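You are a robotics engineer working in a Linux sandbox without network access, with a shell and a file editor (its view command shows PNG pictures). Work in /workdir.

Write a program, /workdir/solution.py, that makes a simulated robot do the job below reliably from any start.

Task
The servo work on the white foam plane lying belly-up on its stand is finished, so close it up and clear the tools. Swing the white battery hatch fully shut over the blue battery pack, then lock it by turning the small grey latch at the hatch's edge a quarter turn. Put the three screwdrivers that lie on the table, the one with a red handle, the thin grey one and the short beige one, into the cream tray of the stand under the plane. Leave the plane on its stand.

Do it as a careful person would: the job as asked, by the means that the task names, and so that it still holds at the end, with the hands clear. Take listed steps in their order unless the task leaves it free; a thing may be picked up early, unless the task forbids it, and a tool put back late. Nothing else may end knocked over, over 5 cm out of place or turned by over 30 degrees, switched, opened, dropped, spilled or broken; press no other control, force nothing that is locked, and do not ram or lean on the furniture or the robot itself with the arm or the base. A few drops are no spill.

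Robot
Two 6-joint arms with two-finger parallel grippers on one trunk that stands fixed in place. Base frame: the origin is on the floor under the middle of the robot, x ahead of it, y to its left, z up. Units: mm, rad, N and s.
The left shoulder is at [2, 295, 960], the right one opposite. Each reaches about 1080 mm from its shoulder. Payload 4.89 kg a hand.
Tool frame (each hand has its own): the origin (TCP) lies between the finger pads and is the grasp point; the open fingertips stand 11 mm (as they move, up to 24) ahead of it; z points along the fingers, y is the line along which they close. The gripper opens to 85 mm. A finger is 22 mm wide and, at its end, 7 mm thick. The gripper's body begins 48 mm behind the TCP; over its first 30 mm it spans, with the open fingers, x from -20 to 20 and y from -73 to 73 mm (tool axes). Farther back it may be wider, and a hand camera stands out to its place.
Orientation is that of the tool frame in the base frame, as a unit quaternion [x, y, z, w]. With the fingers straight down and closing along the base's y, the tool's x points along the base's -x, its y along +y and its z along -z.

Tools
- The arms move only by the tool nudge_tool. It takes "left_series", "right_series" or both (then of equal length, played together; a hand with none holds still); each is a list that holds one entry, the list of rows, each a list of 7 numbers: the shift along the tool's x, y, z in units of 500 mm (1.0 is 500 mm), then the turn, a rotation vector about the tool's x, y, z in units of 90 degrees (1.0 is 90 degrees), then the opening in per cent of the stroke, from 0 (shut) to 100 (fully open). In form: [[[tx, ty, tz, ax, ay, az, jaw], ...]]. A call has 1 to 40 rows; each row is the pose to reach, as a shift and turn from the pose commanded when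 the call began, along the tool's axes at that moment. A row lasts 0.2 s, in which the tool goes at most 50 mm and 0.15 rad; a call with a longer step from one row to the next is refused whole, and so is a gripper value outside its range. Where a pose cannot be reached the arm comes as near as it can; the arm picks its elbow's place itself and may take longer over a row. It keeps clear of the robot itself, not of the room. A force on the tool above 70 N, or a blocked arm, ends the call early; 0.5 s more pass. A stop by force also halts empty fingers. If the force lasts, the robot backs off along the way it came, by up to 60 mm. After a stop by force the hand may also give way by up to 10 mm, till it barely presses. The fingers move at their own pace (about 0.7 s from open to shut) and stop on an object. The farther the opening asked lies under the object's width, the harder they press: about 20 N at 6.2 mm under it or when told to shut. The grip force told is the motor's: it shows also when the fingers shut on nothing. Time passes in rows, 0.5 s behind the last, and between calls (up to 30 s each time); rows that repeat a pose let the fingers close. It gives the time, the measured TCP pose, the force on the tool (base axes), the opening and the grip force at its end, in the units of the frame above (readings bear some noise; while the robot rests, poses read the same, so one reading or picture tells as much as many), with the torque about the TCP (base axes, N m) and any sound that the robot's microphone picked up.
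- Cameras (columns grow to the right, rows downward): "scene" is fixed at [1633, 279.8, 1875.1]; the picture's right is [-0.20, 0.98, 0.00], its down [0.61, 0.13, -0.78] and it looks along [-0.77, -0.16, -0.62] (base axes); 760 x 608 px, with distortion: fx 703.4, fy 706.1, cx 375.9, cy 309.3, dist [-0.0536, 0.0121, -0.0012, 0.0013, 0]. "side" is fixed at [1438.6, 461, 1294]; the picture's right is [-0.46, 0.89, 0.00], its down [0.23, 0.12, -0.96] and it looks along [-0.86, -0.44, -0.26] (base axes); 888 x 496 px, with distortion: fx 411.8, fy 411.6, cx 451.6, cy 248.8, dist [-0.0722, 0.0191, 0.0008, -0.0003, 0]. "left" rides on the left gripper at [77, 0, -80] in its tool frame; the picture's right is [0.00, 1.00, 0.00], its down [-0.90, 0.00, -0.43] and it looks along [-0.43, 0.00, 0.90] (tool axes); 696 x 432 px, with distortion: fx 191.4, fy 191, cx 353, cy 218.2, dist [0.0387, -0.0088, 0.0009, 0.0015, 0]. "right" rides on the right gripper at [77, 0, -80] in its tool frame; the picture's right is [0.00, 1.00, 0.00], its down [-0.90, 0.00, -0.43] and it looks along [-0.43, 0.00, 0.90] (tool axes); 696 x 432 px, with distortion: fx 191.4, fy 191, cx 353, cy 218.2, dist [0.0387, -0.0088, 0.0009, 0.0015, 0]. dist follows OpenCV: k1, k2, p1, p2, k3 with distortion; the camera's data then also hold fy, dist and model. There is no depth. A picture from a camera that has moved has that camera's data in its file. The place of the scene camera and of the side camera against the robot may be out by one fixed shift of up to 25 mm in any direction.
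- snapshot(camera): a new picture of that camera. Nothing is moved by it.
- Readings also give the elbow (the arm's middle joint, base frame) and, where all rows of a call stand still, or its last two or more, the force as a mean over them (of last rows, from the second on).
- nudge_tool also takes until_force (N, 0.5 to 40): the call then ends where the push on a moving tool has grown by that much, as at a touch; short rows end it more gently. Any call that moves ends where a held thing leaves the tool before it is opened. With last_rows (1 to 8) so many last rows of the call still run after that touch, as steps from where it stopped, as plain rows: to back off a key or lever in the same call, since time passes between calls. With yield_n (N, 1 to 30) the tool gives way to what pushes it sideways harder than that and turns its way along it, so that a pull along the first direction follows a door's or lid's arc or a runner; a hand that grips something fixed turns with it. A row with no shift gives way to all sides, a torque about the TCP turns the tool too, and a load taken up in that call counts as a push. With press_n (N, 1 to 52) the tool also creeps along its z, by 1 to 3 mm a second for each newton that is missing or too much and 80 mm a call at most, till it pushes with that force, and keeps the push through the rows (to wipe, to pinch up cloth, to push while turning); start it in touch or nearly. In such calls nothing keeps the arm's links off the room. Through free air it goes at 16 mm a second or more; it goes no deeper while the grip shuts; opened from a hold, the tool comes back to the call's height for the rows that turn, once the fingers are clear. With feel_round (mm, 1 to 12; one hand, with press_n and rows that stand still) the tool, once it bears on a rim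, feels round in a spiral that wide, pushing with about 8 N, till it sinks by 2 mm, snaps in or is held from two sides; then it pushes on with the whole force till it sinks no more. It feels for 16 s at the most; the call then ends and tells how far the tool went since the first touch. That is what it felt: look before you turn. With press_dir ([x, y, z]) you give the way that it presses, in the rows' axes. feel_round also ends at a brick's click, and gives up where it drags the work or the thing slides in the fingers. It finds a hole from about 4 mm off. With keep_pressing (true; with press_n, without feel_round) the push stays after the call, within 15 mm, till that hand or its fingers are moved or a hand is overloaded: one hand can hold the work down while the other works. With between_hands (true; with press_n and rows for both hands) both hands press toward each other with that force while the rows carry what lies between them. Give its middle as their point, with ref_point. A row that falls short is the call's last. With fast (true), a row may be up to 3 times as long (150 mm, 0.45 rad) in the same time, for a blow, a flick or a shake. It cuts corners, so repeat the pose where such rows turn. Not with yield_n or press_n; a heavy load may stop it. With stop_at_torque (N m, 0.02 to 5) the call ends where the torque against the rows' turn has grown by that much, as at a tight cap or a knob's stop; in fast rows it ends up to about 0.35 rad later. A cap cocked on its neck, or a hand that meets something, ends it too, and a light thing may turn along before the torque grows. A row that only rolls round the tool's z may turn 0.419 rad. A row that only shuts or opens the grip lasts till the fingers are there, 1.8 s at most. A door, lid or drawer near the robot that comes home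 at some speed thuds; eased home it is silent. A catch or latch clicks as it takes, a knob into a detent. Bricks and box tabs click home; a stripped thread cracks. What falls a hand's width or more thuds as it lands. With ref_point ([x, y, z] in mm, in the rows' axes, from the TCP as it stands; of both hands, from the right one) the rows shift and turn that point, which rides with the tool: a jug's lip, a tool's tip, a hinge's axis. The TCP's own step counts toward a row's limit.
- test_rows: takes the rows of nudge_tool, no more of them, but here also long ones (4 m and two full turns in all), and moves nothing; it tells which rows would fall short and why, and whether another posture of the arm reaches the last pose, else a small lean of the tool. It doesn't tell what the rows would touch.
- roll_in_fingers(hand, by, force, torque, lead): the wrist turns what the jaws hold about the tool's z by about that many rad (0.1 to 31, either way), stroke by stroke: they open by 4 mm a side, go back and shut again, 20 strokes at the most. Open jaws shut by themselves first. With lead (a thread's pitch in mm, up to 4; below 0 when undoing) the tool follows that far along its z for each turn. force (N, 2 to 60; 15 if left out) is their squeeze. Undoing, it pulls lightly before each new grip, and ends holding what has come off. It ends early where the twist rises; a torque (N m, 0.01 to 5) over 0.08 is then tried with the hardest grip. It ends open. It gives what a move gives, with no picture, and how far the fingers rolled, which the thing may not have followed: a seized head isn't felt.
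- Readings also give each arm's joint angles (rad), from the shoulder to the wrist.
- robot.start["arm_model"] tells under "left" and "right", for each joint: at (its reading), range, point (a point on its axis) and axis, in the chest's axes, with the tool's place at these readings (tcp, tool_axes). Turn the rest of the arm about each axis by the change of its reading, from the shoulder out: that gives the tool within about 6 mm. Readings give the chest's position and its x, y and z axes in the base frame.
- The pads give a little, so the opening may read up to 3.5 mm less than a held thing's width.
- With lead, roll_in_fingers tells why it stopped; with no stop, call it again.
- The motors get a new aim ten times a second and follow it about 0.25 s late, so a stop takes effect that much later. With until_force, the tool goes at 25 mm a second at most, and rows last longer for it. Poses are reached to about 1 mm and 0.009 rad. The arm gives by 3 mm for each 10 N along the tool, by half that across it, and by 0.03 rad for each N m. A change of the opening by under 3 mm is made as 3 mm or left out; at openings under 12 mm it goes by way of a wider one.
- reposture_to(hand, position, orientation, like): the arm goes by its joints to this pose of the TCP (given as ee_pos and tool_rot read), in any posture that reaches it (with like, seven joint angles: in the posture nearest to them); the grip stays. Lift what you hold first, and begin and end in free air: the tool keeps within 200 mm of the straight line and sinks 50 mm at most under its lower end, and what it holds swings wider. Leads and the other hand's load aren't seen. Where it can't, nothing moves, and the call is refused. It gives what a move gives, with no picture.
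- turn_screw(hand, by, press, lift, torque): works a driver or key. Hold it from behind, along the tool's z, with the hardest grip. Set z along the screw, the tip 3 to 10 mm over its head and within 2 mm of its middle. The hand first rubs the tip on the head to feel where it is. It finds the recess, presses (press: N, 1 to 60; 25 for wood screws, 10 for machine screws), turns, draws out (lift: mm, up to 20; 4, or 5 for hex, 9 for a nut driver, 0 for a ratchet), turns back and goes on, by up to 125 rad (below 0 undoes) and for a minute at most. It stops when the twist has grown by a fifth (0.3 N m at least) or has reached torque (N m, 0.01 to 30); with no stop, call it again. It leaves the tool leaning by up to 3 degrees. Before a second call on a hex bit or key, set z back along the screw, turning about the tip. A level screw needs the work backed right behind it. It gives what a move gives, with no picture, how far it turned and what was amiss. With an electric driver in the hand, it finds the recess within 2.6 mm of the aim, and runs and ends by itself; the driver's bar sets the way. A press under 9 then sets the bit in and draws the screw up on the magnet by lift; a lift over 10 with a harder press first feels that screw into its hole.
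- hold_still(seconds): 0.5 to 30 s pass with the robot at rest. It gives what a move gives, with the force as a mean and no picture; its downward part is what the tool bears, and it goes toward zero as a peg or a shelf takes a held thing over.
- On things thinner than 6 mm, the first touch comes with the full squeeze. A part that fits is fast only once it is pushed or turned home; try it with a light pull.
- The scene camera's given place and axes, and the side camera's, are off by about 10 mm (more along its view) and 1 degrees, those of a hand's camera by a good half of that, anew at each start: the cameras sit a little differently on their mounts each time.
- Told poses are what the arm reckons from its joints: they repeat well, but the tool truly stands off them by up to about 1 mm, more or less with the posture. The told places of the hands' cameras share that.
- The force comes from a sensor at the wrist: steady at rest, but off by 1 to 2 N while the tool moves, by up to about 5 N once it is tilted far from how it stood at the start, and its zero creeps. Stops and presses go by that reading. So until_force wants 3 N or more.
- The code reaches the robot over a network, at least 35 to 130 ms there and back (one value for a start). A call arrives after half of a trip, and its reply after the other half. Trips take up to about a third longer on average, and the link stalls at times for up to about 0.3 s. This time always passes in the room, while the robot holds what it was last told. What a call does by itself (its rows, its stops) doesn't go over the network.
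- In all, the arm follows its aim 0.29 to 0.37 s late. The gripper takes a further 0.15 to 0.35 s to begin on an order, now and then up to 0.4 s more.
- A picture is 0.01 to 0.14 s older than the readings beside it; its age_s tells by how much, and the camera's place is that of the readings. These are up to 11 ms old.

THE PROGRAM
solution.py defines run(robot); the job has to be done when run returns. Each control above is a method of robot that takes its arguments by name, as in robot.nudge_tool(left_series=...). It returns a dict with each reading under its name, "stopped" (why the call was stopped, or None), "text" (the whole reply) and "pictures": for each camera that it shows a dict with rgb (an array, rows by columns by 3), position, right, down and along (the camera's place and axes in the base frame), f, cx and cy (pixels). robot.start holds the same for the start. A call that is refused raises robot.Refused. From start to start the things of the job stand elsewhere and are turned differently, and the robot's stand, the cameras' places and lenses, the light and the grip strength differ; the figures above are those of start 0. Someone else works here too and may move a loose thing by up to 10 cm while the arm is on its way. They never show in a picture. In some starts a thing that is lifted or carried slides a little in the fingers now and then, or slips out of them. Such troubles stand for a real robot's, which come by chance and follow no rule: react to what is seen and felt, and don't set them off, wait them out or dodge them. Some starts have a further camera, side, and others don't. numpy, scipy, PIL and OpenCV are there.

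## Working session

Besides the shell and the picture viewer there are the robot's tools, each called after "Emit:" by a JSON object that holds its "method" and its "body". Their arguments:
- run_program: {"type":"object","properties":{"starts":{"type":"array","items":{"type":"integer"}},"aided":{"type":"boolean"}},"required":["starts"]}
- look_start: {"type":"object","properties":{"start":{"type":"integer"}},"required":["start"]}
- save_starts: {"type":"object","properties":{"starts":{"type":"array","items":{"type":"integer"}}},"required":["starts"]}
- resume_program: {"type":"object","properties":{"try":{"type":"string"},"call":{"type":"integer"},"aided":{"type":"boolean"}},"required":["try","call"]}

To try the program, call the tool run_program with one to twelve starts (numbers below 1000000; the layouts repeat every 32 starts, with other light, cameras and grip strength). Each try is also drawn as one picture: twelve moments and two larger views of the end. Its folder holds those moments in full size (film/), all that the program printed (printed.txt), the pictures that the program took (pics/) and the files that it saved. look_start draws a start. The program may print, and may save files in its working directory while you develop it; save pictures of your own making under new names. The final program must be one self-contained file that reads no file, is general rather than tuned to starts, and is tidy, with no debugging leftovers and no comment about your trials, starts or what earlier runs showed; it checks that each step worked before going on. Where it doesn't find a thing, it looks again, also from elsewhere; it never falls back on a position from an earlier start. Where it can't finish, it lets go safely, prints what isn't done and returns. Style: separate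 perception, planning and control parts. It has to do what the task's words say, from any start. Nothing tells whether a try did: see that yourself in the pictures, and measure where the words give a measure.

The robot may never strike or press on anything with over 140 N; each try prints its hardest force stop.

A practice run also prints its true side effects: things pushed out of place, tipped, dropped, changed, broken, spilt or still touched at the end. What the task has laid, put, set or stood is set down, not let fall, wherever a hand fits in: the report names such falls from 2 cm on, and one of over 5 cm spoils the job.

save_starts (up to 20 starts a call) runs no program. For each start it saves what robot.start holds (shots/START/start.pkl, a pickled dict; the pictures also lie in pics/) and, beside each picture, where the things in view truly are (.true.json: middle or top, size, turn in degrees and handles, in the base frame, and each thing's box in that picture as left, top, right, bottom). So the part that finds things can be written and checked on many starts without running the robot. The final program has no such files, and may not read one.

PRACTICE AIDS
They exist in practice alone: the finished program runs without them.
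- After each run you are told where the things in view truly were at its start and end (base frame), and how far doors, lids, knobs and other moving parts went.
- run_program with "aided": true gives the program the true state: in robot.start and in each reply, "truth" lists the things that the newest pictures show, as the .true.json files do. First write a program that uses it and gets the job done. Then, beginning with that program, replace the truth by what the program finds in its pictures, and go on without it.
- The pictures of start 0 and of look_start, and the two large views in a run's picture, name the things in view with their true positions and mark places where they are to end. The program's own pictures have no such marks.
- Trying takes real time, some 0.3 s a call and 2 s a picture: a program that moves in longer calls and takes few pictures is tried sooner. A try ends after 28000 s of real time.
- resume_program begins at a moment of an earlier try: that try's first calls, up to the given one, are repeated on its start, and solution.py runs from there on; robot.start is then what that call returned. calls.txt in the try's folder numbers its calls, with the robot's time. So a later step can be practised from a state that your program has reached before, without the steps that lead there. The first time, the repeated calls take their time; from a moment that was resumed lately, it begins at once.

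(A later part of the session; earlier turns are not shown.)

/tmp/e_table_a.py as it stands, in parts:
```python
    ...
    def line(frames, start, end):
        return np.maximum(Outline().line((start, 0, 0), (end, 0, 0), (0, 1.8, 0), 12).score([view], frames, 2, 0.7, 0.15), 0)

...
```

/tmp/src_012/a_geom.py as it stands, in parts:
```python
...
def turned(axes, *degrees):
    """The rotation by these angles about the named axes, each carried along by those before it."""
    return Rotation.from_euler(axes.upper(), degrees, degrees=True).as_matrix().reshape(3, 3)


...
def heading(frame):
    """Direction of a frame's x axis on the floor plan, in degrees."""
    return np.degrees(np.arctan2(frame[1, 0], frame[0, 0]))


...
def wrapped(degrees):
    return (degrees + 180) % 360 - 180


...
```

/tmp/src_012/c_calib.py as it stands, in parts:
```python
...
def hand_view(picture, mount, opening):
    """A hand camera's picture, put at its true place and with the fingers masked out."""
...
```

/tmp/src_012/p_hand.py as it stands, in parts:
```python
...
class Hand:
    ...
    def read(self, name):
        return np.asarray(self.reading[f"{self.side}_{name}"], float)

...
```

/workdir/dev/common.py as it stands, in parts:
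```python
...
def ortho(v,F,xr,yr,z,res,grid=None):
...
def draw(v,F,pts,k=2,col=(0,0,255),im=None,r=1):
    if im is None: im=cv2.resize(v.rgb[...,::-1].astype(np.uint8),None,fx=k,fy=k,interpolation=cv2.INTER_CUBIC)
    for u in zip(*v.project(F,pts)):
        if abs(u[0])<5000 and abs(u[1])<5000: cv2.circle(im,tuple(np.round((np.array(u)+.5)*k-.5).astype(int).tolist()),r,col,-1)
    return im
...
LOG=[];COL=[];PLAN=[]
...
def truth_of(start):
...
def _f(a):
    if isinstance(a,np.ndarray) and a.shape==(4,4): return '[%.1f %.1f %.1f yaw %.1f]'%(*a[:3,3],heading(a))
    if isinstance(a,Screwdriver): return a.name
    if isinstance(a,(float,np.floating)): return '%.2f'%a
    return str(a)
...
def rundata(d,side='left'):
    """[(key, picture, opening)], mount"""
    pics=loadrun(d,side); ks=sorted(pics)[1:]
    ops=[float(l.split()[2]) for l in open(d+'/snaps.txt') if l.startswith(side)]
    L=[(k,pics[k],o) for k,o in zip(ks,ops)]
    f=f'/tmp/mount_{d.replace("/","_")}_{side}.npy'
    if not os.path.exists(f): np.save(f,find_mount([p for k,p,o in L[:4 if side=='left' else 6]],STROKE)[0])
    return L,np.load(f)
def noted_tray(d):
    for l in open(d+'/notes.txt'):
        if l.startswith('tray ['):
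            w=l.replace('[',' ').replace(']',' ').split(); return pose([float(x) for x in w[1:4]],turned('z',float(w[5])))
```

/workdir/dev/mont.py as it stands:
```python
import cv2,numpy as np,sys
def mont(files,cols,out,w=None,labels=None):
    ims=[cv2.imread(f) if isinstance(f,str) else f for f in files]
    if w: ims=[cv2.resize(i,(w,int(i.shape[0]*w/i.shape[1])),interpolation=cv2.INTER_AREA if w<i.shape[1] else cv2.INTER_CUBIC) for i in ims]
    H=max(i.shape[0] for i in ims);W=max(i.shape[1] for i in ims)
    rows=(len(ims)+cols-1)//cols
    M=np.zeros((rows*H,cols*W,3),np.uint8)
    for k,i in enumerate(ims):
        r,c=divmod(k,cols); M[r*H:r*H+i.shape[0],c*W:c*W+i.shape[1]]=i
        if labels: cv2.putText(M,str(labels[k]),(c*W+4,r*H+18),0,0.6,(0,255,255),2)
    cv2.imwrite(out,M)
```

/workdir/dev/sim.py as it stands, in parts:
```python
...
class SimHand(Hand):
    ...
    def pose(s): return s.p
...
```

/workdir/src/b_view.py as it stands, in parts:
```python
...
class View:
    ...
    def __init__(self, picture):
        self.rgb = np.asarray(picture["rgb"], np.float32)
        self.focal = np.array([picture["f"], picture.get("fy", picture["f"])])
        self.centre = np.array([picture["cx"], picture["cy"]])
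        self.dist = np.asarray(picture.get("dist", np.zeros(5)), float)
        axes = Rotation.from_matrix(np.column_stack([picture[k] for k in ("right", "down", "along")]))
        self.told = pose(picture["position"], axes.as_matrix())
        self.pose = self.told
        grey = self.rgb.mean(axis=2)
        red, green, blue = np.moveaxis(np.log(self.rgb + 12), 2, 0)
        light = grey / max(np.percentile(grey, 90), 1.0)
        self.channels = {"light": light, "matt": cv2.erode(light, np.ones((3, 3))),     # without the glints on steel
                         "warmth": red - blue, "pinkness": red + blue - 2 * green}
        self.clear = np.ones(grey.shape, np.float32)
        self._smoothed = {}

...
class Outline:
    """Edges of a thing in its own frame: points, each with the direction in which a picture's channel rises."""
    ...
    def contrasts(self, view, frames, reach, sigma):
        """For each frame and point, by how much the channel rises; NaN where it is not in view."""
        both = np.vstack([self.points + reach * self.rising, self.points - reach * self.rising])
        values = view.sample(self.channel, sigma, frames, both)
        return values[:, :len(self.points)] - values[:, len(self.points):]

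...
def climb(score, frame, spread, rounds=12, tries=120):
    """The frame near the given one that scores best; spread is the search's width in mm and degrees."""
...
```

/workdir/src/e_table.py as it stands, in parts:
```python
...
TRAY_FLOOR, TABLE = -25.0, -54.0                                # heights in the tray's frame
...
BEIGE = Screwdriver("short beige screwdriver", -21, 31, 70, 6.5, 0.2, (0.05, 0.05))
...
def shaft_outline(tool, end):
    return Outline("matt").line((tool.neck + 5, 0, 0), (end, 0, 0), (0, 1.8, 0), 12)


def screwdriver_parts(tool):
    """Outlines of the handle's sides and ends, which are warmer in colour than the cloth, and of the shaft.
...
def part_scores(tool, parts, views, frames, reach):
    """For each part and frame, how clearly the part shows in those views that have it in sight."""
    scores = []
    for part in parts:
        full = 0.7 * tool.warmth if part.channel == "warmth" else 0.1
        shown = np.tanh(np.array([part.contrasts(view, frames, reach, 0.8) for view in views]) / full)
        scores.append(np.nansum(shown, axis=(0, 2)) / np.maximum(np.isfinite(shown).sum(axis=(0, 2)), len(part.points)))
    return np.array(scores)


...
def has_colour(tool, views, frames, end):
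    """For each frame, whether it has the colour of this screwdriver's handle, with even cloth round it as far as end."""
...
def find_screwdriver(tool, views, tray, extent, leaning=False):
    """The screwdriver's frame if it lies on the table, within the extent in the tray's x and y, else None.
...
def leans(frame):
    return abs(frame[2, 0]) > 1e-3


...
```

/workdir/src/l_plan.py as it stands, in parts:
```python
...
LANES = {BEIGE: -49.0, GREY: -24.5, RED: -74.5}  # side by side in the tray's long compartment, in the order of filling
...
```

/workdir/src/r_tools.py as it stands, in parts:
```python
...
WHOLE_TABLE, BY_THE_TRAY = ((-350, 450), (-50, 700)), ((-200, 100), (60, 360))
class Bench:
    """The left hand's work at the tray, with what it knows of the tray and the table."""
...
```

```bash
cd /workdir; for s in 1 5; do echo == $s; cat runs/015_start$s/notes.txt | grep -v room | cut -c1-220 | tail -n 60; cat runs/015_start$s/printed.txt; done
```

```text
== 1
tray [740.5 -72.0 814.6 yaw -11.8] 0.79 [79.3 1.2 -72.8 yaw 90.0]
plan beige [657.5 147.9 766.6 yaw 134.6] [0 29.00 0 10 0 0 15.16 15.16]
seen beige [657.9 147.2 766.6 yaw 135.8]
touch True [-0.3 -0.1 2.4 yaw -0.1] t=30.9 F=[-0.3, -0.4, 0.5] open=29.4/0.1 stop= 21 (left): FELT; the co 
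grip [0.5 -0.1 -2.1 yaw -0.3] t=34.1 F=[-0.1, 0.2, 2.6] open=13.1/37.7 stop=None 
DROPPED beige 176.69
   truth flat screwdriver [-45. 393. -45.] -54.00
   truth fine screwdriver [-86. 293. -47.] 135.00
   truth pocket screwdriver [-67.  89. -20.] -103.00
tray again [-0.1 0.7 0.0 yaw 0.0] 0.77
tray again [-0.3 1.3 0.0 yaw 0.1] 0.49
in tray beige [-69.5 114.6 -18.5 yaw -87.3] 0.93 [0.93 0.93]
plan grey [747.7 199.5 769.0 yaw 134.8] [0 32.60 180 -5 0 0 18.00 18.00]
seen grey [746.3 201.1 769.0 yaw 135.0]
touch True [0.0 -0.1 3.0 yaw 0.1] t=103.2 F=[-0.4, 0.6, 0.8] open=32.3/0.0 stop= 23 (left): FELT; the co 
grip [-0.1 -0.1 -0.1 yaw 0.1] t=106.5 F=[-0.3, 0.4, -0.5] open=17.9/38.2 stop=None 
DROPPED grey 202.70
   truth flat screwdriver [-45. 393. -45.] -54.00
   truth fine screwdriver [-53. 139. -47.] 149.00
   truth pocket screwdriver [-67.  89. -20.] -103.00
tray again [-0.2 0.7 0.0 yaw 0.0] 0.78
tray again [-0.2 1.2 0.0 yaw 0.0] 0.52
in tray grey [65.9 135.8 -16.7 yaw -177.8] 0.42 [0.43 0.49]
in tray grey [-3.4 -18.8 -16.7 yaw 84.3] 0.40 [0.4 0.8]
plan red [753.7 352.1 770.7 yaw -54.0] [0 36.00 180 -5 0 0 18.00 18.00]
seen red [754.1 351.3 770.7 yaw -54.1]
touch True [-0.4 -0.3 3.1 yaw -0.0] t=169.0 F=[-0.4, 0.1, 0.0] open=35.8/0.1 stop= 21 (left): FELT; the co 
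grip [0.1 -0.0 -0.0 yaw -0.0] t=172.3 F=[0.1, 0.2, -0.9] open=22.1/38.0 stop=None 
DROPPED red 234.55
   truth flat screwdriver [-61. 177. -44.] -166.00
   truth fine screwdriver [-55. 137. -47.] 153.00
   truth pocket screwdriver [-67.  89. -20.] -103.00
tray again [-0.1 0.6 0.0 yaw 0.1] 0.77
tray again [-0.1 1.0 0.0 yaw -0.0] 0.52
plan red [754.4 121.3 770.6 yaw -165.8] [-9 36.00 0 20 0 0 11.97 11.97]
seen red [755.7 123.1 770.6 yaw -165.7]
touch True [0.5 0.3 3.1 yaw 0.2] t=226.2 F=[-0.4, 0.6, 0.3] open=36.5/0.1 stop= 22 (left): FELT; the co 
grip [0.1 -0.1 0.5 yaw -0.4] t=229.3 F=[-0.1, 1.4, -0.4] open=22.1/37.3 stop=None 
leg  [-11.4 200.9 43.7 yaw -153.5] t=231.4 F=[0.0, 1.0, -1.1] open=22.1/37.9 stop=None 
leg  [-59.4 280.1 43.2 yaw -90.4] t=235.5 F=[-1.2, 0.3, -0.5] open=22.1/37.9 stop=None 
leg  [-73.9 109.8 43.5 yaw -89.9] t=237.9 F=[-0.6, 1.5, 0.2] open=22.1/37.8 stop=None 
laid True [3.9 0.2 -10.5 yaw -0.1] 11.19 t=243.1 F=[0.1, 0.5, 0.9] open=22.1/37.7 stop= 17 (left): FELT; the co 
in tray red [-82.2 97.1 -15.0 yaw -94.9] 0.70 [0.92 1.  ]
tray again [-0.4 0.7 0.0 yaw 0.0] 0.79
['putting the thin grey screwdriver into the tray: it was not found']
== 5
tray [740.3 -71.3 814.2 yaw -11.4] 0.75 [79.4 -6.0 -83.8 yaw 90.0]
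plan beige [656.5 148.6 766.2 yaw 135.0] [0 29.00 180 -10 0 0 14.54 14.54]
seen beige [656.3 150.0 766.2 yaw 135.3]
touch True [0.3 -0.1 1.6 yaw 0.0] t=37.4 F=[0.0, 0.3, 0.5] open=28.3/0.0 stop= 21 (left): FELT; the co 
grip [0.1 0.1 -3.1 yaw 0.0] t=40.9 F=[0.0, 0.4, 3.3] open=13.3/25.9 stop=None 
DROPPED beige 207.20
   truth flat screwdriver [ 31. 343. -46.] -8.00
   truth fine screwdriver [-84. 292. -48.] 135.00
   truth pocket screwdriver [-19. 165. -50.] -47.00
tray again [-0.2 0.5 0.0 yaw 0.1] 0.71
tray again [0.0 0.7 0.0 yaw 0.0] 0.45
in tray beige [3.4 -71.8 -18.5 yaw 87.0] 0.32 [0.32 0.63]
in tray beige [-90.7 -14.0 -18.5 yaw 92.1] 0.22 [0.27 0.77]
plan grey [746.4 200.4 769.4 yaw 135.0] [0 32.60 180 -5 0 0 18.00 18.00]
seen grey [745.6 201.4 769.4 yaw 135.2]
touch True [0.7 -0.2 3.3 yaw 0.1] t=118.2 F=[-0.1, 0.3, 0.9] open=32.4/0.1 stop= 23 (left): FELT; the co 
grip [-0.6 -0.4 0.5 yaw -0.4] t=121.5 F=[0.7, 0.3, -0.1] open=17.9/25.7 stop=None 
DROPPED grey 174.14
   truth flat screwdriver [ 31. 343. -45.] -8.00
   truth fine screwdriver [-24. 164.  -8.] -102.00
   truth pocket screwdriver [-19. 165. -49.] -47.00
tray again [-0.1 0.2 0.0 yaw -0.0] 0.72
plan grey [755.0 130.9 789.8 yaw -101.3] [0 32.60 180 -5 0 0 18.00 18.00]
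seen grey [755.3 130.3 788.3 yaw -101.5]
grip [0.2 0.5 -1.1 yaw 0.2] t=170.8 F=[-1.5, 1.2, 2.3] open=17.6/25.7 stop=None 
leg  [-25.3 211.9 41.1 yaw 90.0] t=172.8 F=[-1.5, 1.1, -0.4] open=17.2/26.2 stop=None 
leg  [-59.9 280.0 43.2 yaw 89.9] t=176.2 F=[-0.3, 0.4, -0.5] open=17.2/25.2 stop=None 
leg  [-23.7 103.4 43.2 yaw 89.9] t=178.9 F=[0.1, 0.8, -0.6] open=17.2/25.7 stop=None 
laid True [-0.3 0.0 -3.5 yaw 0.1] 3.55 t=185.1 F=[-0.2, 0.4, 0.8] open=17.2/25.7 stop= 21 (left): FELT; the co 
in tray grey [-26.5 102.9 -16.7 yaw -88.6] 0.90 [0.94 0.99]
plan red [801.0 264.2 770.8 yaw -8.1] [0 36.00 180 -5 0 0 18.00 17.40]
seen red [802.0 264.5 770.8 yaw -7.8]
touch True [0.1 -0.1 3.1 yaw -0.5] t=211.2 F=[0.3, 0.1, 1.5] open=36.0/0.6 stop= 22 (left): FELT; the co 
grip [0.2 -0.1 -0.2 yaw 0.1] t=214.5 F=[0.1, 0.3, 0.2] open=22.0/25.3 stop=None 
DROPPED red 222.11
   truth flat screwdriver [-68. 197. -45.] 3.00
   truth fine screwdriver [-25.  60. -18.] -101.00
   truth pocket screwdriver [-18. 165. -49.] -45.00
tray again [-0.2 0.5 0.0 yaw -0.1] 0.74
plan red [673.3 131.3 770.6 yaw 3.1] [84 16 180 0 0 0 12.85 12.85]
seen red [674.8 132.1 770.6 yaw 2.7]
touch True [0.0 0.2 2.3 yaw -0.2] t=257.7 F=[0.1, -0.1, 1.0] open=16.4/0.1 stop= 21 (left): FELT; the co 
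grip [0.2 0.3 -0.8 yaw 0.3] t=261.2 F=[0.3, 0.0, -0.2] open=4.0/21.4 stop=None 
  .. t=263.3 F=[-0.1, 0.2, -0.2] open=0.0/19.4 stop= 7 (left): the held thing left the tool; the commanded pose is now the measured one ['heard: thud']
leg  [-23.2 206.8 41.9 yaw -166.1] t=263.3 F=[-0.1, 0.2, -0.2] open=0.0/19.4 stop= 7 (left): the held thing left the tool; the commanded pose is now the measured one ['heard: thud']
tray again [-0.2 1.0 0.0 yaw -0.0] 0.71
plan red [679.5 164.4 771.3 yaw 15.5] [-9 36.00 180 0 0 -4 18.00 18.00]
seen red [681.1 164.9 771.3 yaw 14.9]
touch True [0.5 -0.0 4.1 yaw 0.1] t=297.8 F=[0.1, 0.4, 1.0] open=36.0/0.2 stop= 22 (left): FELT; the co 
grip [-0.6 0.1 0.8 yaw -0.1] t=301.3 F=[0.3, 0.6, 0.4] open=22.0/25.6 stop=None 
leg  [-113.1 215.9 42.5 yaw -153.5] t=303.6 F=[0.3, 0.5, -0.5] open=22.0/25.7 stop=None 
leg  [-59.3 280.0 43.3 yaw 90.2] t=309.1 F=[-0.2, 0.3, -1.0] open=22.0/26.1 stop=None 
leg  [-74.7 104.3 42.8 yaw 89.8] t=312.0 F=[-0.1, 0.7, -0.8] open=22.0/26.1 stop=None 
laid True [-0.2 0.7 0.8 yaw -0.2] -0.88 t=318.7 F=[-0.5, 0.3, 0.5] open=21.6/25.7 stop= 23 (left): FELT; the co 
in tray red [-73.8 95.6 -15.0 yaw -90.6] 0.92 [0.92 1.  ]
tray again [-1.3 0.8 0.0 yaw 0.1] 0.73
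['putting the short beige screwdriver into the tray: it was not found']
```

```bash
cd /workdir; cat dev/common.py; cat dev/drop.py; ls runs/015_start5 runs/015_start5/pics | head -80; cat runs/015_start5/snaps.txt | tr '\n' ';'
```

```text
import sys,pickle,json,glob,time,os
sys.path.insert(0,'/workdir/dev')
for f in sorted(glob.glob('/workdir/src/[a-y]_*.py')): exec(compile(open(f).read(),f,'exec'))
from mont import mont
np.set_printoptions(suppress=True,linewidth=200,precision=2)
def loadrun(d,cam):
    out={}
    for f in sorted(glob.glob(f'{d}/pics/*_{cam}.png')):
        p=json.load(open(f[:-3]+'json')); p['rgb']=cv2.imread(f)[...,::-1].copy(); out[int(f.split('/')[-1].split('_')[0])]=p
    return out
def mview(p,mount):
    v=View(p); v.pose=v.told@np.linalg.inv(TOLD_MOUNT)@mount; return v
def showmount(m):
    D=np.linalg.inv(TOLD_MOUNT)@m
    return np.r_[m[:3,3],np.degrees(Rotation.from_matrix(D[:3,:3]).as_rotvec())]
_y=unit([43,248,6]); _x=unit([0.984,-0.1735,-0.047]); _z=unit(np.cross(_x,_y)); _x=np.cross(_y,_z)
P6=pose([649.3,-89,1126],np.c_[_x,_y,_z])
def ortho(v,F,xr,yr,z,res,grid=None):
    xs=np.arange(xr[0],xr[1],res); ys=np.arange(yr[1],yr[0],-res)
    X,Y=np.meshgrid(xs,ys); u,w=v.project(F,np.c_[X.ravel(),Y.ravel(),np.full(X.size,z)])
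    im=np.clip(cv2.remap(v.rgb[...,::-1].copy(),u.reshape(X.shape),w.reshape(X.shape),cv2.INTER_CUBIC),0,255).astype(np.uint8)
    if grid:
        o=im.copy()
        for g in np.arange(np.ceil(xr[0]/grid)*grid,xr[1],grid):
            c=int(round((g-xr[0])/res)); cv2.line(o,(c,0),(c,len(ys)),(0,200,0),1)
            for t in (im,o): cv2.putText(t,'%g'%g,(c+2,len(ys)-4),0,0.4,(0,0,255),1)
        for g in np.arange(np.ceil(yr[0]/grid)*grid,yr[1],grid):
            c=int(round((yr[1]-g)/res)); cv2.line(o,(0,c),(len(xs),c),(0,200,0),1)
            for t in (im,o): cv2.putText(t,'%g'%g,(2,c-2),0,0.4,(0,0,255),1)
        im=cv2.addWeighted(im,0.6,o,0.4,0)
    return im
def draw(v,F,pts,k=2,col=(0,0,255),im=None,r=1):
    if im is None: im=cv2.resize(v.rgb[...,::-1].astype(np.uint8),None,fx=k,fy=k,interpolation=cv2.INTER_CUBIC)
    for u in zip(*v.project(F,pts)):
        if abs(u[0])<5000 and abs(u[1])<5000: cv2.circle(im,tuple(np.round((np.array(u)+.5)*k-.5).astype(int).tolist()),r,col,-1)
    return im
def dev(F,G=None):
    D=np.linalg.inv(P6 if G is None else G)@F; return np.r_[D[:3,3],np.degrees(Rotation.from_matrix(D[:3,:3]).as_rotvec())]
LOG=[];COL=[];PLAN=[]
OFF={'flat screwdriver':(RED,-38),'fine screwdriver':(GREY,-45),'pocket screwdriver':(BEIGE,-25)}
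def truth_of(start):
    d={}
    for f in glob.glob(f'/workdir/shots/{start%32}/pics/*.true.json'):
        for t in json.load(open(f))['things']: d[t['name']]=t
    out={OFF[n][0]:pose((*d[n]['centre'][:2],760+OFF[n][0].radius-0.5),turned('z',d[n]['yaw']))@pose((OFF[n][1],0,0)) for n in OFF if n in d}
    sh=(-35.4,35.4,0) if start%32 in (3,7,8,10,14,22,30) else (0,0,0)
    out['plane']=pose(sh)@P6@displaced([0,0,0,0,0.1,-0.25]); out['tray']=pose(sh)@pose((741,-71.5,814),turned('z',-11.6))
    return out

def _f(a):
    if isinstance(a,np.ndarray) and a.shape==(4,4): return '[%.1f %.1f %.1f yaw %.1f]'%(*a[:3,3],heading(a))
    if isinstance(a,Screwdriver): return a.name
    if isinstance(a,(float,np.floating)): return '%.2f'%a
    return str(a)
def NOTE(*a): print(*[_f(x) for x in a])

def rundata(d,side='left'):
    """[(key, picture, opening)], mount"""
    pics=loadrun(d,side); ks=sorted(pics)[1:]
    ops=[float(l.split()[2]) for l in open(d+'/snaps.txt') if l.startswith(side)]
    L=[(k,pics[k],o) for k,o in zip(ks,ops)]
    f=f'/tmp/mount_{d.replace("/","_")}_{side}.npy'
    if not os.path.exists(f): np.save(f,find_mount([p for k,p,o in L[:4 if side=='left' else 6]],STROKE)[0])
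    return L,np.load(f)
def noted_tray(d):
    for l in open(d+'/notes.txt'):
        if l.startswith('tray ['):
            w=l.replace('[',' ').replace(']',' ').split(); return pose([float(x) for x in w[1:4]],turned('z',float(w[5])))
# dev only: lets go of each screwdriver once, at a given tray y on the last leg; skips the hatch
DROPS={BEIGE:185,GREY:225,RED:200}
_carry=Bench.carry
def carry(self,transfer,place):
    tool=[t for t in LANES if abs(2*t.radius-transfer.hold.width)<0.1]
    y=DROPS.pop(tool[0],None) if tool else None
    if y is None: return _carry(self,transfer,place)
    hand=self.hand; goal=over_place(transfer,place)
    way=plan_carry(hand.arm,hand.joints(),hand.pose(),goal,hand.obstacles,hand.yard)
    hand.feel(way[:-1],25,0.14)
    poses=steps_between(hand.pose(),goal,25,0.14)+[goal]*3
    steps=np.linalg.inv(hand.pose())@np.array(poses); tw=Rotation.from_matrix(steps[:,:3,:3]).as_rotvec()
    ys=(np.linalg.inv(self.tray)@np.array(poses))[:,1,3]
    rows=np.column_stack([steps[:,:3,3]/500,tw/(np.pi/2),np.where(ys<y,36,0)])
    hand.reading=hand.robot.nudge_tool(left_series=[rows.tolist()]); hand.set_grip(0); NOTE('DROPPED',tool[0],y)
    for t in hand.robot.snapshot(camera='scene').get('truth',[]):
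        if 'screwdriver' in t['name']: NOTE('   truth',t['name'],apply(np.linalg.inv(self.tray),t['centre']).round(),t['yaw'])
    return False
Bench.carry=carry
def run(robot):
    r=np.random.default_rng(int(abs(robot.start['left_ee_pos'][0])*10))
    DROPS.update({BEIGE:r.uniform(170,225),GREY:r.uniform(170,265),RED:r.uniform(170,265)})
    t={x['name']:x for x in robot.start['truth']}; c=t['hatch latch']['pivot'] if 'hatch latch' in t else None
    sh=(-35.4,35.4,0) if t['parts tray']['centre'][0]<720 else (0,0,0)
    _y=unit([43,248,6]); _x=unit([0.984,-0.1735,-0.047]); _z=unit(np.cross(_x,_y)); _x=np.cross(_y,_z)
    plane=pose(sh)@pose([649.3,-89,1126],np.c_[_x,_y,_z])
    h=Hand(robot,'right'); h.travel(pose(LOOKOUTS[1],fingers_down(180)))
    undone=[]; clear_tools(Hand(robot,'left'),plane,undone); print(undone)
runs/015_start5:
calls.txt
film
film.png
notes.txt
pics
printed.txt
snaps.txt
solution.py

runs/015_start5/pics:
000_left.json
000_left.png
000_right.json
000_right.png
000_scene.json
000_scene.png
000_side.json
000_side.png
004_left.json
004_left.png
006_left.json
006_left.png
009_left.json
009_left.png
011_left.json
011_left.png
014_left.json
014_left.png
027_scene.json
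027_scene.png
031_left.json
031_left.png
034_left.json
034_left.png
036_left.json
036_left.png
039_left.json
039_left.png
042_left.json
042_left.png
044_left.json
044_left.png
047_left.json
047_left.png
049_left.json
049_left.png
052_left.json
052_left.png
054_left.json
054_left.png
059_left.json
059_left.png
072_scene.json
072_scene.png
077_left.json
077_left.png
080_left.json
080_left.png
082_left.json
082_left.png
084_left.json
084_left.png
087_left.json
087_left.png
095_left.json
095_left.png
097_left.json
097_left.png
100_left.json
100_left.png
108_left.json
108_left.png
111_left.json
111_left.png
123_scene.json
123_scene.png
127_left.json
127_left.png
129_left.json
left 6.0 85.2;left 9.6 85.2;left 11.9 85.2;left 14.3 85.2;left 27.0 85.2;left 59.4 85.2;left 61.7 85.2;left 64.0 85.2;left 67.6 85.2;left 76.1 85.2;left 79.7 85.2;left 82.1 85.2;left 84.5 85.2;left 92.1 85.2;left 93.8 85.2;left 107.0 85.2;left 141.7 85.2;left 144.1 85.2;left 146.4 85.2;left 149.9 85.2;left 157.6 85.2;left 172.8 17.2;left 176.2 17.2;left 178.9 17.2;left 192.8 85.2;left 200.3 85.2;left 229.1 85.2;left 231.6 85.2;left 233.9 85.2;left 237.4 85.2;left 247.1 85.2;left 263.3 0.0;left 269.9 84.8;left 272.3 84.8;left 274.6 84.8;left 278.1 84.8;left 288.3 84.8;left 303.6 22.0;left 309.1 22.0;left 312.0 22.0;left 326.3 85.2;left 328.1 85.2;left 330.4 85.2;left 332.8 85.2;left 336.4 85.2;
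```

```bash
cd /workdir; cat > dev/t.py <<'EOF'
exec(open('/workdir/dev/common.py').read())
d='runs/015_start5'
L,m=rundata(d); tray=noted_tray(d)
V=[hand_view(p,m,o) for k,p,o in L]
views=V[5:9]
ims=[ortho(v,tray,(-160,100),(80,300),TABLE+6,0.5) for v in views]
cv2.imwrite('out/o.png',np.vstack([np.hstack(ims[:2]),np.hstack(ims[2:])]))
tool=BEIGE
fr=tray@pose((-19,165,TABLE+6),turned('z',-47+11.4))@pose((-25,0,0))
for vs in (views,V[9:13]):
    print(has_colour(tool,vs,fr[None],tool.tip),has_colour(tool,vs,fr[None],tool.neck),part_scores(tool,screwdriver_parts(tool),vs,fr[None],3)[:,0])
EOF
python3 dev/t.py
```

```text
[ True] [ True] [0.73 0.71 0.71 0.46 0.14 0.14]
[ True] [ True] [0.74 0.64 0.68 0.48 0.04 0.06]
```

View /workdir/out/o.png

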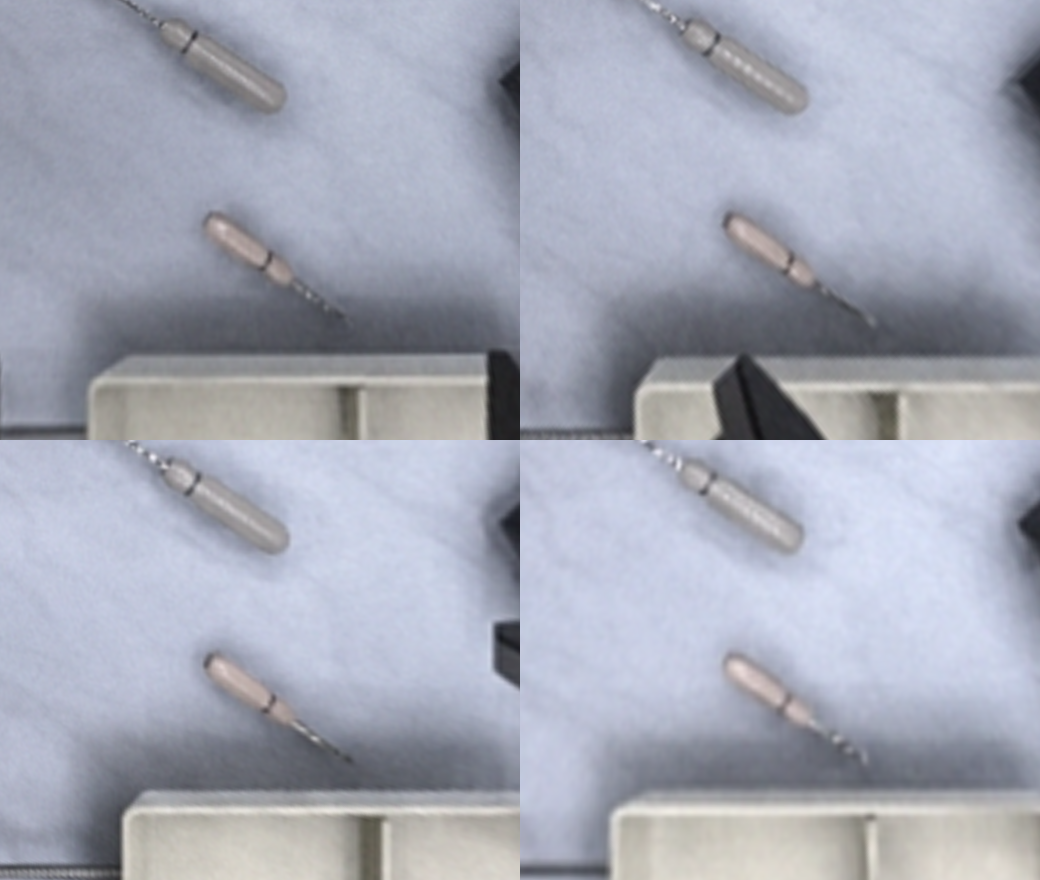

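```bash
cd /workdir; cat > dev/t.py <<'EOF'
exec(open('/workdir/dev/common.py').read())
def addch(v):
    g=np.log(v.rgb.mean(axis=2)+12).astype(np.float32)
    v.channels['s5']=np.abs(g-cv2.medianBlur(g,5))
    g8=np.uint8(np.clip((g-2.4)*80,0,255))
    v.channels['s9']=np.abs(np.float32(g8)-cv2.medianBlur(g8,9))/80
    v.channels['s13']=np.abs(np.float32(g8)-cv2.medianBlur(g8,13))/80
    return v
def sc(tool,views,fr,ch,full,half,end):
    o=Outline(ch).line((tool.neck+5,0,0),(end,0,0),(0,half,0),12,1 if ch=='matt' else -1)
    shown=np.tanh(np.array([o.contrasts(v,fr[None],3,0.8) for v in views])/full)
    return (np.nansum(shown,axis=(0,2))/np.maximum(np.isfinite(shown).sum(axis=(0,2)),len(o.points)))[0]
rows=[]
cases=[]
for d in sorted(glob.glob('runs/012_*')+glob.glob('runs/010_*')):
    try: L,m=rundata(d); tray=noted_tray(d)
    except Exception as e: print(d,e); continue
    V=[addch(hand_view(p,m,o)) for k,p,o in L[:4]]
    for tool in LANES:
        fr=find_screwdriver(tool,V,tray,WHOLE_TABLE)
        if fr is not None: cases.append((d,tool,V,fr))
        else: print('none',d,tool.name)
d='runs/015_start5'; L,m=rundata(d); tray=noted_tray(d)
V=[addch(hand_view(p,m,o)) for k,p,o in L[5:9]]
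fr=tray@pose((-19,165,TABLE+6),turned('z',-47+11.4))@pose((-25,0,0))
parts=screwdriver_parts(BEIGE)
fr,_=climb(lambda f: part_scores(BEIGE,parts,V,f,2.5).mean(axis=0),fr,(3,2,0,0,0,4),9,80)
cases.append((d,BEIGE,V,fr))
for ch,full,half in (('matt',.1,1.8),('s5',.04,1.8),('s9',.06,1.8),('s13',.06,1.8),('s13',.1,1.8),('s9',.06,2.5)):
    R=[]
    for d,tool,V,fr in cases:
        flip=fr@pose((tool.butt+tool.neck,0,0),turned('z',180))
        R.append([sc(tool,V,fr,ch,full,half,tool.neck+30),sc(tool,V,fr,ch,full,half,tool.tip-8),sc(tool,V,flip,ch,full,half,tool.neck+30)])
    R=np.array(R); print(ch,full,half,'true',np.percentile(R[:-1,0],[0,10,50]),np.percentile(R[:-1,1],[0,10,50]),'flip',np.percentile(R[:,2],[50,90,100]),'shadow',R[-1])
EOF
time python3 dev/t.py
```

```text
matt 0.1 1.8 true [0.51 0.64 0.84] [0.62 0.7  0.87] flip [0.02 0.05 0.1 ] shadow [0.32 0.32 0.04]
s5 0.04 1.8 true [0.51 0.7  0.94] [0.67 0.79 0.95] flip [-0.    0.01  0.03] shadow [0.7  0.7  0.02]
s9 0.06 1.8 true [0.53 0.66 0.88] [0.69 0.78 0.91] flip [0.01 0.02 0.04] shadow [0.54 0.54 0.03]
s13 0.06 1.8 true [0.46 0.66 0.88] [0.66 0.77 0.9 ] flip [-0.    0.03  0.06] shadow [0.46 0.46 0.04]
s13 0.1 1.8 true [0.39 0.52 0.77] [0.58 0.66 0.81] flip [0.   0.02 0.04] shadow [0.33 0.33 0.03]
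s9 0.06 2.5 true [0.59 0.75 0.93] [0.76 0.84 0.96] flip [0.01 0.03 0.05] shadow [0.64 0.64 0.03]
real	0m58.301s
user	0m56.383s
sys	0m1.735s
```

```bash
cd /workdir; cat > dev/t.py <<'EOF'
exec(open('/workdir/dev/common.py').read())
def addch(v):
    g=np.log(v.rgb.mean(axis=2)+12).astype(np.float32)
    v.channels['s5']=np.abs(g-cv2.medianBlur(g,5))
    grey=v.rgb.mean(axis=2)
    for k in (7,9,11): v.channels['s%d'%k]=np.abs(np.log((grey+12)/(cv2.medianBlur(np.uint8(grey+0.5),k)+12.0))).astype(np.float32)
    return v
def sc(tool,views,fr,ch,full,half,end):
    o=Outline(ch).line((tool.neck+5,0,0),(end,0,0),(0,half,0),12,1 if ch=='matt' else -1)
    shown=np.tanh(np.array([o.contrasts(v,fr[None],3,0.8) for v in views])/full)
    return (np.nansum(shown,axis=(0,2))/np.maximum(np.isfinite(shown).sum(axis=(0,2)),len(o.points)))[0]
near=[];far=[]
for d in sorted(glob.glob('runs/012_*')+glob.glob('runs/010_*')):
    L,m=rundata(d); tray=noted_tray(d)
    V=[addch(hand_view(p,m,o)) for k,p,o in L if o>84]
    for tool in LANES:
        fr=find_screwdriver(tool,V[:4],tray,WHOLE_TABLE)
        if fr is None: continue
        far.append((d,tool,V[:4],fr))
        parts=screwdriver_parts(tool)
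        for v in V[4:]:
            if np.linalg.norm(v.pose[:3,3]-fr[:3,3])<230 and part_scores(tool,parts,[v],fr[None],3)[:4].min()>0.33:
                f2,_=climb(lambda f: part_scores(tool,parts,[v],f,2.5).mean(axis=0),fr,(3,2,0,0,0,4),9,80)
                near.append((d,tool,[v],f2))
print(len(near),len(far))
for cases in (near,far):
  for ch,full,half in (('matt',.1,1.8),('s5',.04,1.8),('s7',.05,2.2),('s9',.06,1.8),('s9',.06,2.5),('s11',.06,2.5)):
    R=[]
    for d,tool,V,fr in cases:
        flip=fr@pose((tool.butt+tool.neck,0,0),turned('z',180))
        R.append([sc(tool,V,fr,ch,full,half,tool.neck+30),sc(tool,V,fr,ch,full,half,tool.tip-8),sc(tool,V,flip,ch,full,half,tool.neck+30),sc(tool,V,flip,ch,full,half,tool.tip-8)])
    R=np.array(R); print(ch,full,half,'true',np.percentile(R[:,:2].max(axis=1),[0,3,10,50]),'flip',np.percentile(R[:,2:].max(axis=1),[50,90,100]))
EOF
time python3 dev/t.py
```

```text
71 54
matt 0.1 1.8 true [0.86 0.92 0.94 0.98] flip [-0.    0.07  0.19]
s5 0.04 1.8 true [0.68 0.74 0.86 0.98] flip [0.   0.02 0.1 ]
s7 0.05 2.2 true [0.89 0.9  0.97 1.  ] flip [0.   0.02 0.11]
s9 0.06 1.8 true [0.81 0.86 0.93 0.99] flip [0.   0.02 0.11]
s9 0.06 2.5 true [0.88 0.94 0.98 1.  ] flip [0.   0.03 0.1 ]
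s11 0.06 2.5 true [0.88 0.97 0.98 1.  ] flip [0.   0.03 0.11]
matt 0.1 1.8 true [0.62 0.66 0.7  0.87] flip [0.02 0.05 0.11]
s5 0.04 1.8 true [0.67 0.68 0.79 0.95] flip [0.   0.02 0.05]
s7 0.05 2.2 true [0.76 0.77 0.83 0.96] flip [0.   0.02 0.09]
s9 0.06 1.8 true [0.69 0.72 0.77 0.91] flip [0.01 0.02 0.09]
s9 0.06 2.5 true [0.75 0.78 0.84 0.96] flip [0.01 0.03 0.11]
s11 0.06 2.5 true [0.73 0.8  0.84 0.96] flip [0.01 0.03 0.12]
real	1m19.589s
user	1m16.124s
sys	0m3.675s
```

```bash
cd /workdir; python3 - <<'EOF'
p='src/b_view.py'; s=open(p).read()
old='''        light = grey / max(np.percentile(grey, 90), 1.0)
        self.channels = {"light": light, "matt": cv2.erode(light, np.ones((3, 3))),     # without the glints on steel
                         "warmth": red - blue, "pinkness": red + blue - 2 * green}
'''
new='''        ground = np.float32(cv2.medianBlur(np.uint8(grey + 0.5), 7))
        self.channels = {"light": grey / max(np.percentile(grey, 90), 1.0),
                         "streaks": np.abs(np.log((grey + 12) / (ground + 12))),        # thin things, dark or glinting
                         "warmth": red - blue, "pinkness": red + blue - 2 * green}
'''
assert old in s; open(p,'w').write(s.replace(old,new))
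p='src/e_table.py'; s=open(p).read()
old='''Outline("matt").line((tool.neck + 5, 0, 0), (end, 0, 0), (0, 1.8, 0), 12)'''
new='''Outline("streaks").line((tool.neck + 5, 0, 0), (end, 0, 0), (0, 2.2, 0), 12, -1)'''
assert old in s; s=s.replace(old,new)
old='''if part.channel == "warmth" else 0.1'''
assert old in s; s=s.replace(old,'''if part.channel == "warmth" else 0.05''')
open(p,'w').write(s)
EOF
cat > dev/reg.py <<'EOF'
import os; os.environ['OMP_NUM_THREADS']='1'
exec(open('/workdir/dev/common.py').read())
from multiprocessing import Pool
cv2.setNumThreads(1)
def on_table(views,tray):
    b=Bench.__new__(Bench); b.views,b.tray=views,tray; return b.on_table()
def one(d):
    out=[]
    L,m=rundata(d); tray=noted_tray(d); start=int(d.split('start')[1]); T=truth_of(start)
    V=[hand_view(p,m,o) for k,p,o in L if o>84]
    f=on_table(V[:4],tray); s=d+' first:'
    for t in LANES:
        s+=' %s %s'%(t.name.split()[-2],'NONE' if t not in f else '%.1f/%.1f%s'%(np.linalg.norm(f[t][:2,3]-T[t][:2,3]),wrapped(heading(f[t])-heading(T[t])),' LEAN' if leans(f[t]) else ''))
    f=on_table(V[-4:],tray); s+=' | last: '+' '.join('%s %s'%(t.name.split()[-2],_f(np.linalg.inv(tray)@f[t]))+(' LEAN' if leans(f[t]) else '') for t in f)
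    return s
if __name__=='__main__':
    ds=sorted(sum([glob.glob(a) for a in sys.argv[1:]],[]))
    with Pool(2) as p:
        for s in p.imap(one,ds): print(s,flush=True)
EOF
time python3 dev/reg.py 'runs/012_*' 'runs/015_*' 'runs/010_*'
```

```text
runs/010_start32 first: beige 0.6/-0.4 grey 1.7/-0.5 red 3.9/-0.5 | last: beige [-149.7 126.5 -48.0 yaw 148.4] grey [-149.5 128.9 -45.2 yaw 119.3] LEAN
runs/010_start33 first: beige 0.7/0.3 grey 1.9/0.2 red 2.2/0.3 | last: grey [-48.7 267.8 -44.8 yaw 146.5] LEAN
runs/010_start37 first: beige 1.1/-0.9 grey 0.9/-0.7 red 1.6/-0.5 | last: grey [-48.4 267.4 -43.5 yaw 145.9] LEAN
runs/010_start39 first: beige 1.3/-0.1 grey 1.8/0.0 red 0.5/0.3 | last: 
runs/010_start40 first: beige 1.7/-0.0 grey 1.8/-0.1 red 1.8/-0.1 | last: grey [-48.5 268.2 -43.0 yaw 146.4] LEAN red [-30.5 401.1 -44.5 yaw -179.4]
runs/010_start60 first: beige 1.0/0.8 grey 0.5/0.8 red 2.6/1.7 | last: grey [-49.0 267.3 -42.2 yaw 146.3] LEAN
runs/012_start34 first: beige 0.3/0.3 grey 1.6/0.1 red 1.7/0.1 | last: grey [-49.6 267.9 -43.6 yaw 146.5] LEAN
runs/012_start35 first: beige 0.9/0.5 grey 2.0/0.4 red 0.5/0.5 | last: beige [420.0 11.5 -48.0 yaw 142.4] grey [-48.6 267.3 -40.1 yaw 146.3] LEAN
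runs/012_start36 first: beige 1.4/0.4 grey 1.7/0.1 red 2.0/-0.6 | last: grey [-47.6 268.3 -41.4 yaw 145.9] LEAN
runs/012_start38 first: beige 0.5/0.4 grey 0.9/0.5 red 0.8/0.6 | last: beige [-40.9 261.9 -38.3 yaw 146.0] LEAN grey [-49.9 267.7 -46.2 yaw 146.6]
runs/012_start41 first: beige 0.1/0.1 grey 0.7/-0.2 red 2.4/0.7 | last: grey [-48.1 267.7 -40.2 yaw 146.5]
runs/012_start42 first: beige 2.9/-0.5 grey 2.3/-0.9 red 0.7/-0.8 | last: grey [-47.1 269.4 -39.9 yaw 146.1] LEAN
runs/012_start43 first: beige 1.5/0.5 grey 2.2/0.2 red 2.7/-0.1 | last: beige [420.0 13.2 -48.0 yaw 142.1] grey [-49.4 268.5 -43.9 yaw 146.8] LEAN
runs/012_start44 first: beige 0.5/0.4 grey 1.3/0.4 red 5.4/-0.3 | last: beige [-130.8 194.6 -48.0 yaw 140.7] grey [-127.6 208.2 -23.1 yaw 167.0] LEAN
runs/012_start45 first: beige 1.9/-0.7 grey 1.6/-0.6 red 3.9/-0.8 | last: grey [-47.6 268.3 -46.2 yaw 144.5]
runs/012_start46 first: beige 1.7/-0.0 grey 1.6/0.4 red 2.0/-0.7 | last: grey [-48.4 267.8 -43.0 yaw 146.4] LEAN
runs/012_start47 first: beige 1.1/-0.1 grey 2.0/-0.0 red 2.0/-0.3 | last: grey [-49.1 267.8 -43.2 yaw 146.4]
runs/012_start48 first: beige 0.3/0.1 grey 0.4/0.0 red 4.4/0.5 | last: beige [423.5 10.9 -48.0 yaw 142.5] grey [-48.1 268.8 -40.7 yaw 146.4] LEAN
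runs/015_start1 first: beige 0.4/-0.2 grey 1.1/-0.1 red 0.9/-0.4 | last: 
runs/015_start3 first: beige 1.1/0.8 grey 1.8/0.3 red 0.9/0.6 | last: 
runs/015_start5 first: beige 1.0/-0.1 grey 1.5/-0.0 red 0.5/0.2 | last: beige [-10.6 161.9 -48.0 yaw -40.3] grey [-12.8 173.9 -25.1 yaw -48.1] LEAN
runs/015_start7 first: beige 1.2/0.2 grey 1.3/0.0 red 0.6/0.2 | last: 
real	1m31.471s
user	2m56.316s
sys	0m2.372s
```

```bash
cd /workdir; cat > dev/t.py <<'EOF'
exec(open('/workdir/dev/common.py').read())
d='runs/012_start35'
L,m=rundata(d); tray=noted_tray(d)
V=[hand_view(p,m,o) for k,p,o in L if o>84][-4:]
f=find_screwdriver(BEIGE,V,tray,WHOLE_TABLE)
for l in LOG: print(_f(np.linalg.inv(tray)@l[1]),l[2])
ims=[draw(v,f,np.array([(-21,0,0),(0,0,0),(31,0,0),(70,0,0.)]),k=1) for v in V]
cv2.imwrite('out/o.png',np.vstack([np.hstack(ims[:2]),np.hstack(ims[2:])]))
EOF
python3 dev/t.py
```

```text
[65.2 443.5 -48.0 yaw -23.9] [ 0.82  0.63  0.35  0.95  0.   -0.  ]
[412.6 14.9 -48.0 yaw -28.0] [ 0.8   0.36  0.63  0.6  -0.03 -0.03]
[420.0 11.5 -48.0 yaw 142.4] [0.35 0.79 0.53 0.58 0.33 0.34]
[73.7 438.0 -48.0 yaw 163.1] [0.53 0.8  0.98 0.2  0.01 0.01]
[426.4 -19.6 -48.0 yaw 73.4] [0.2  0.39 0.68 0.68 0.15 0.14]
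[388.7 2.4 -48.0 yaw -62.2] [0.27 0.26 0.73 0.66 0.77 0.75]
[86.9 564.8 -48.0 yaw 95.1] [0.23 0.22 0.99 0.35 0.33 0.32]
[432.8 -7.8 -48.0 yaw -79.6] [ 0.65 -0.09  0.65  0.62  0.5   0.46]
```

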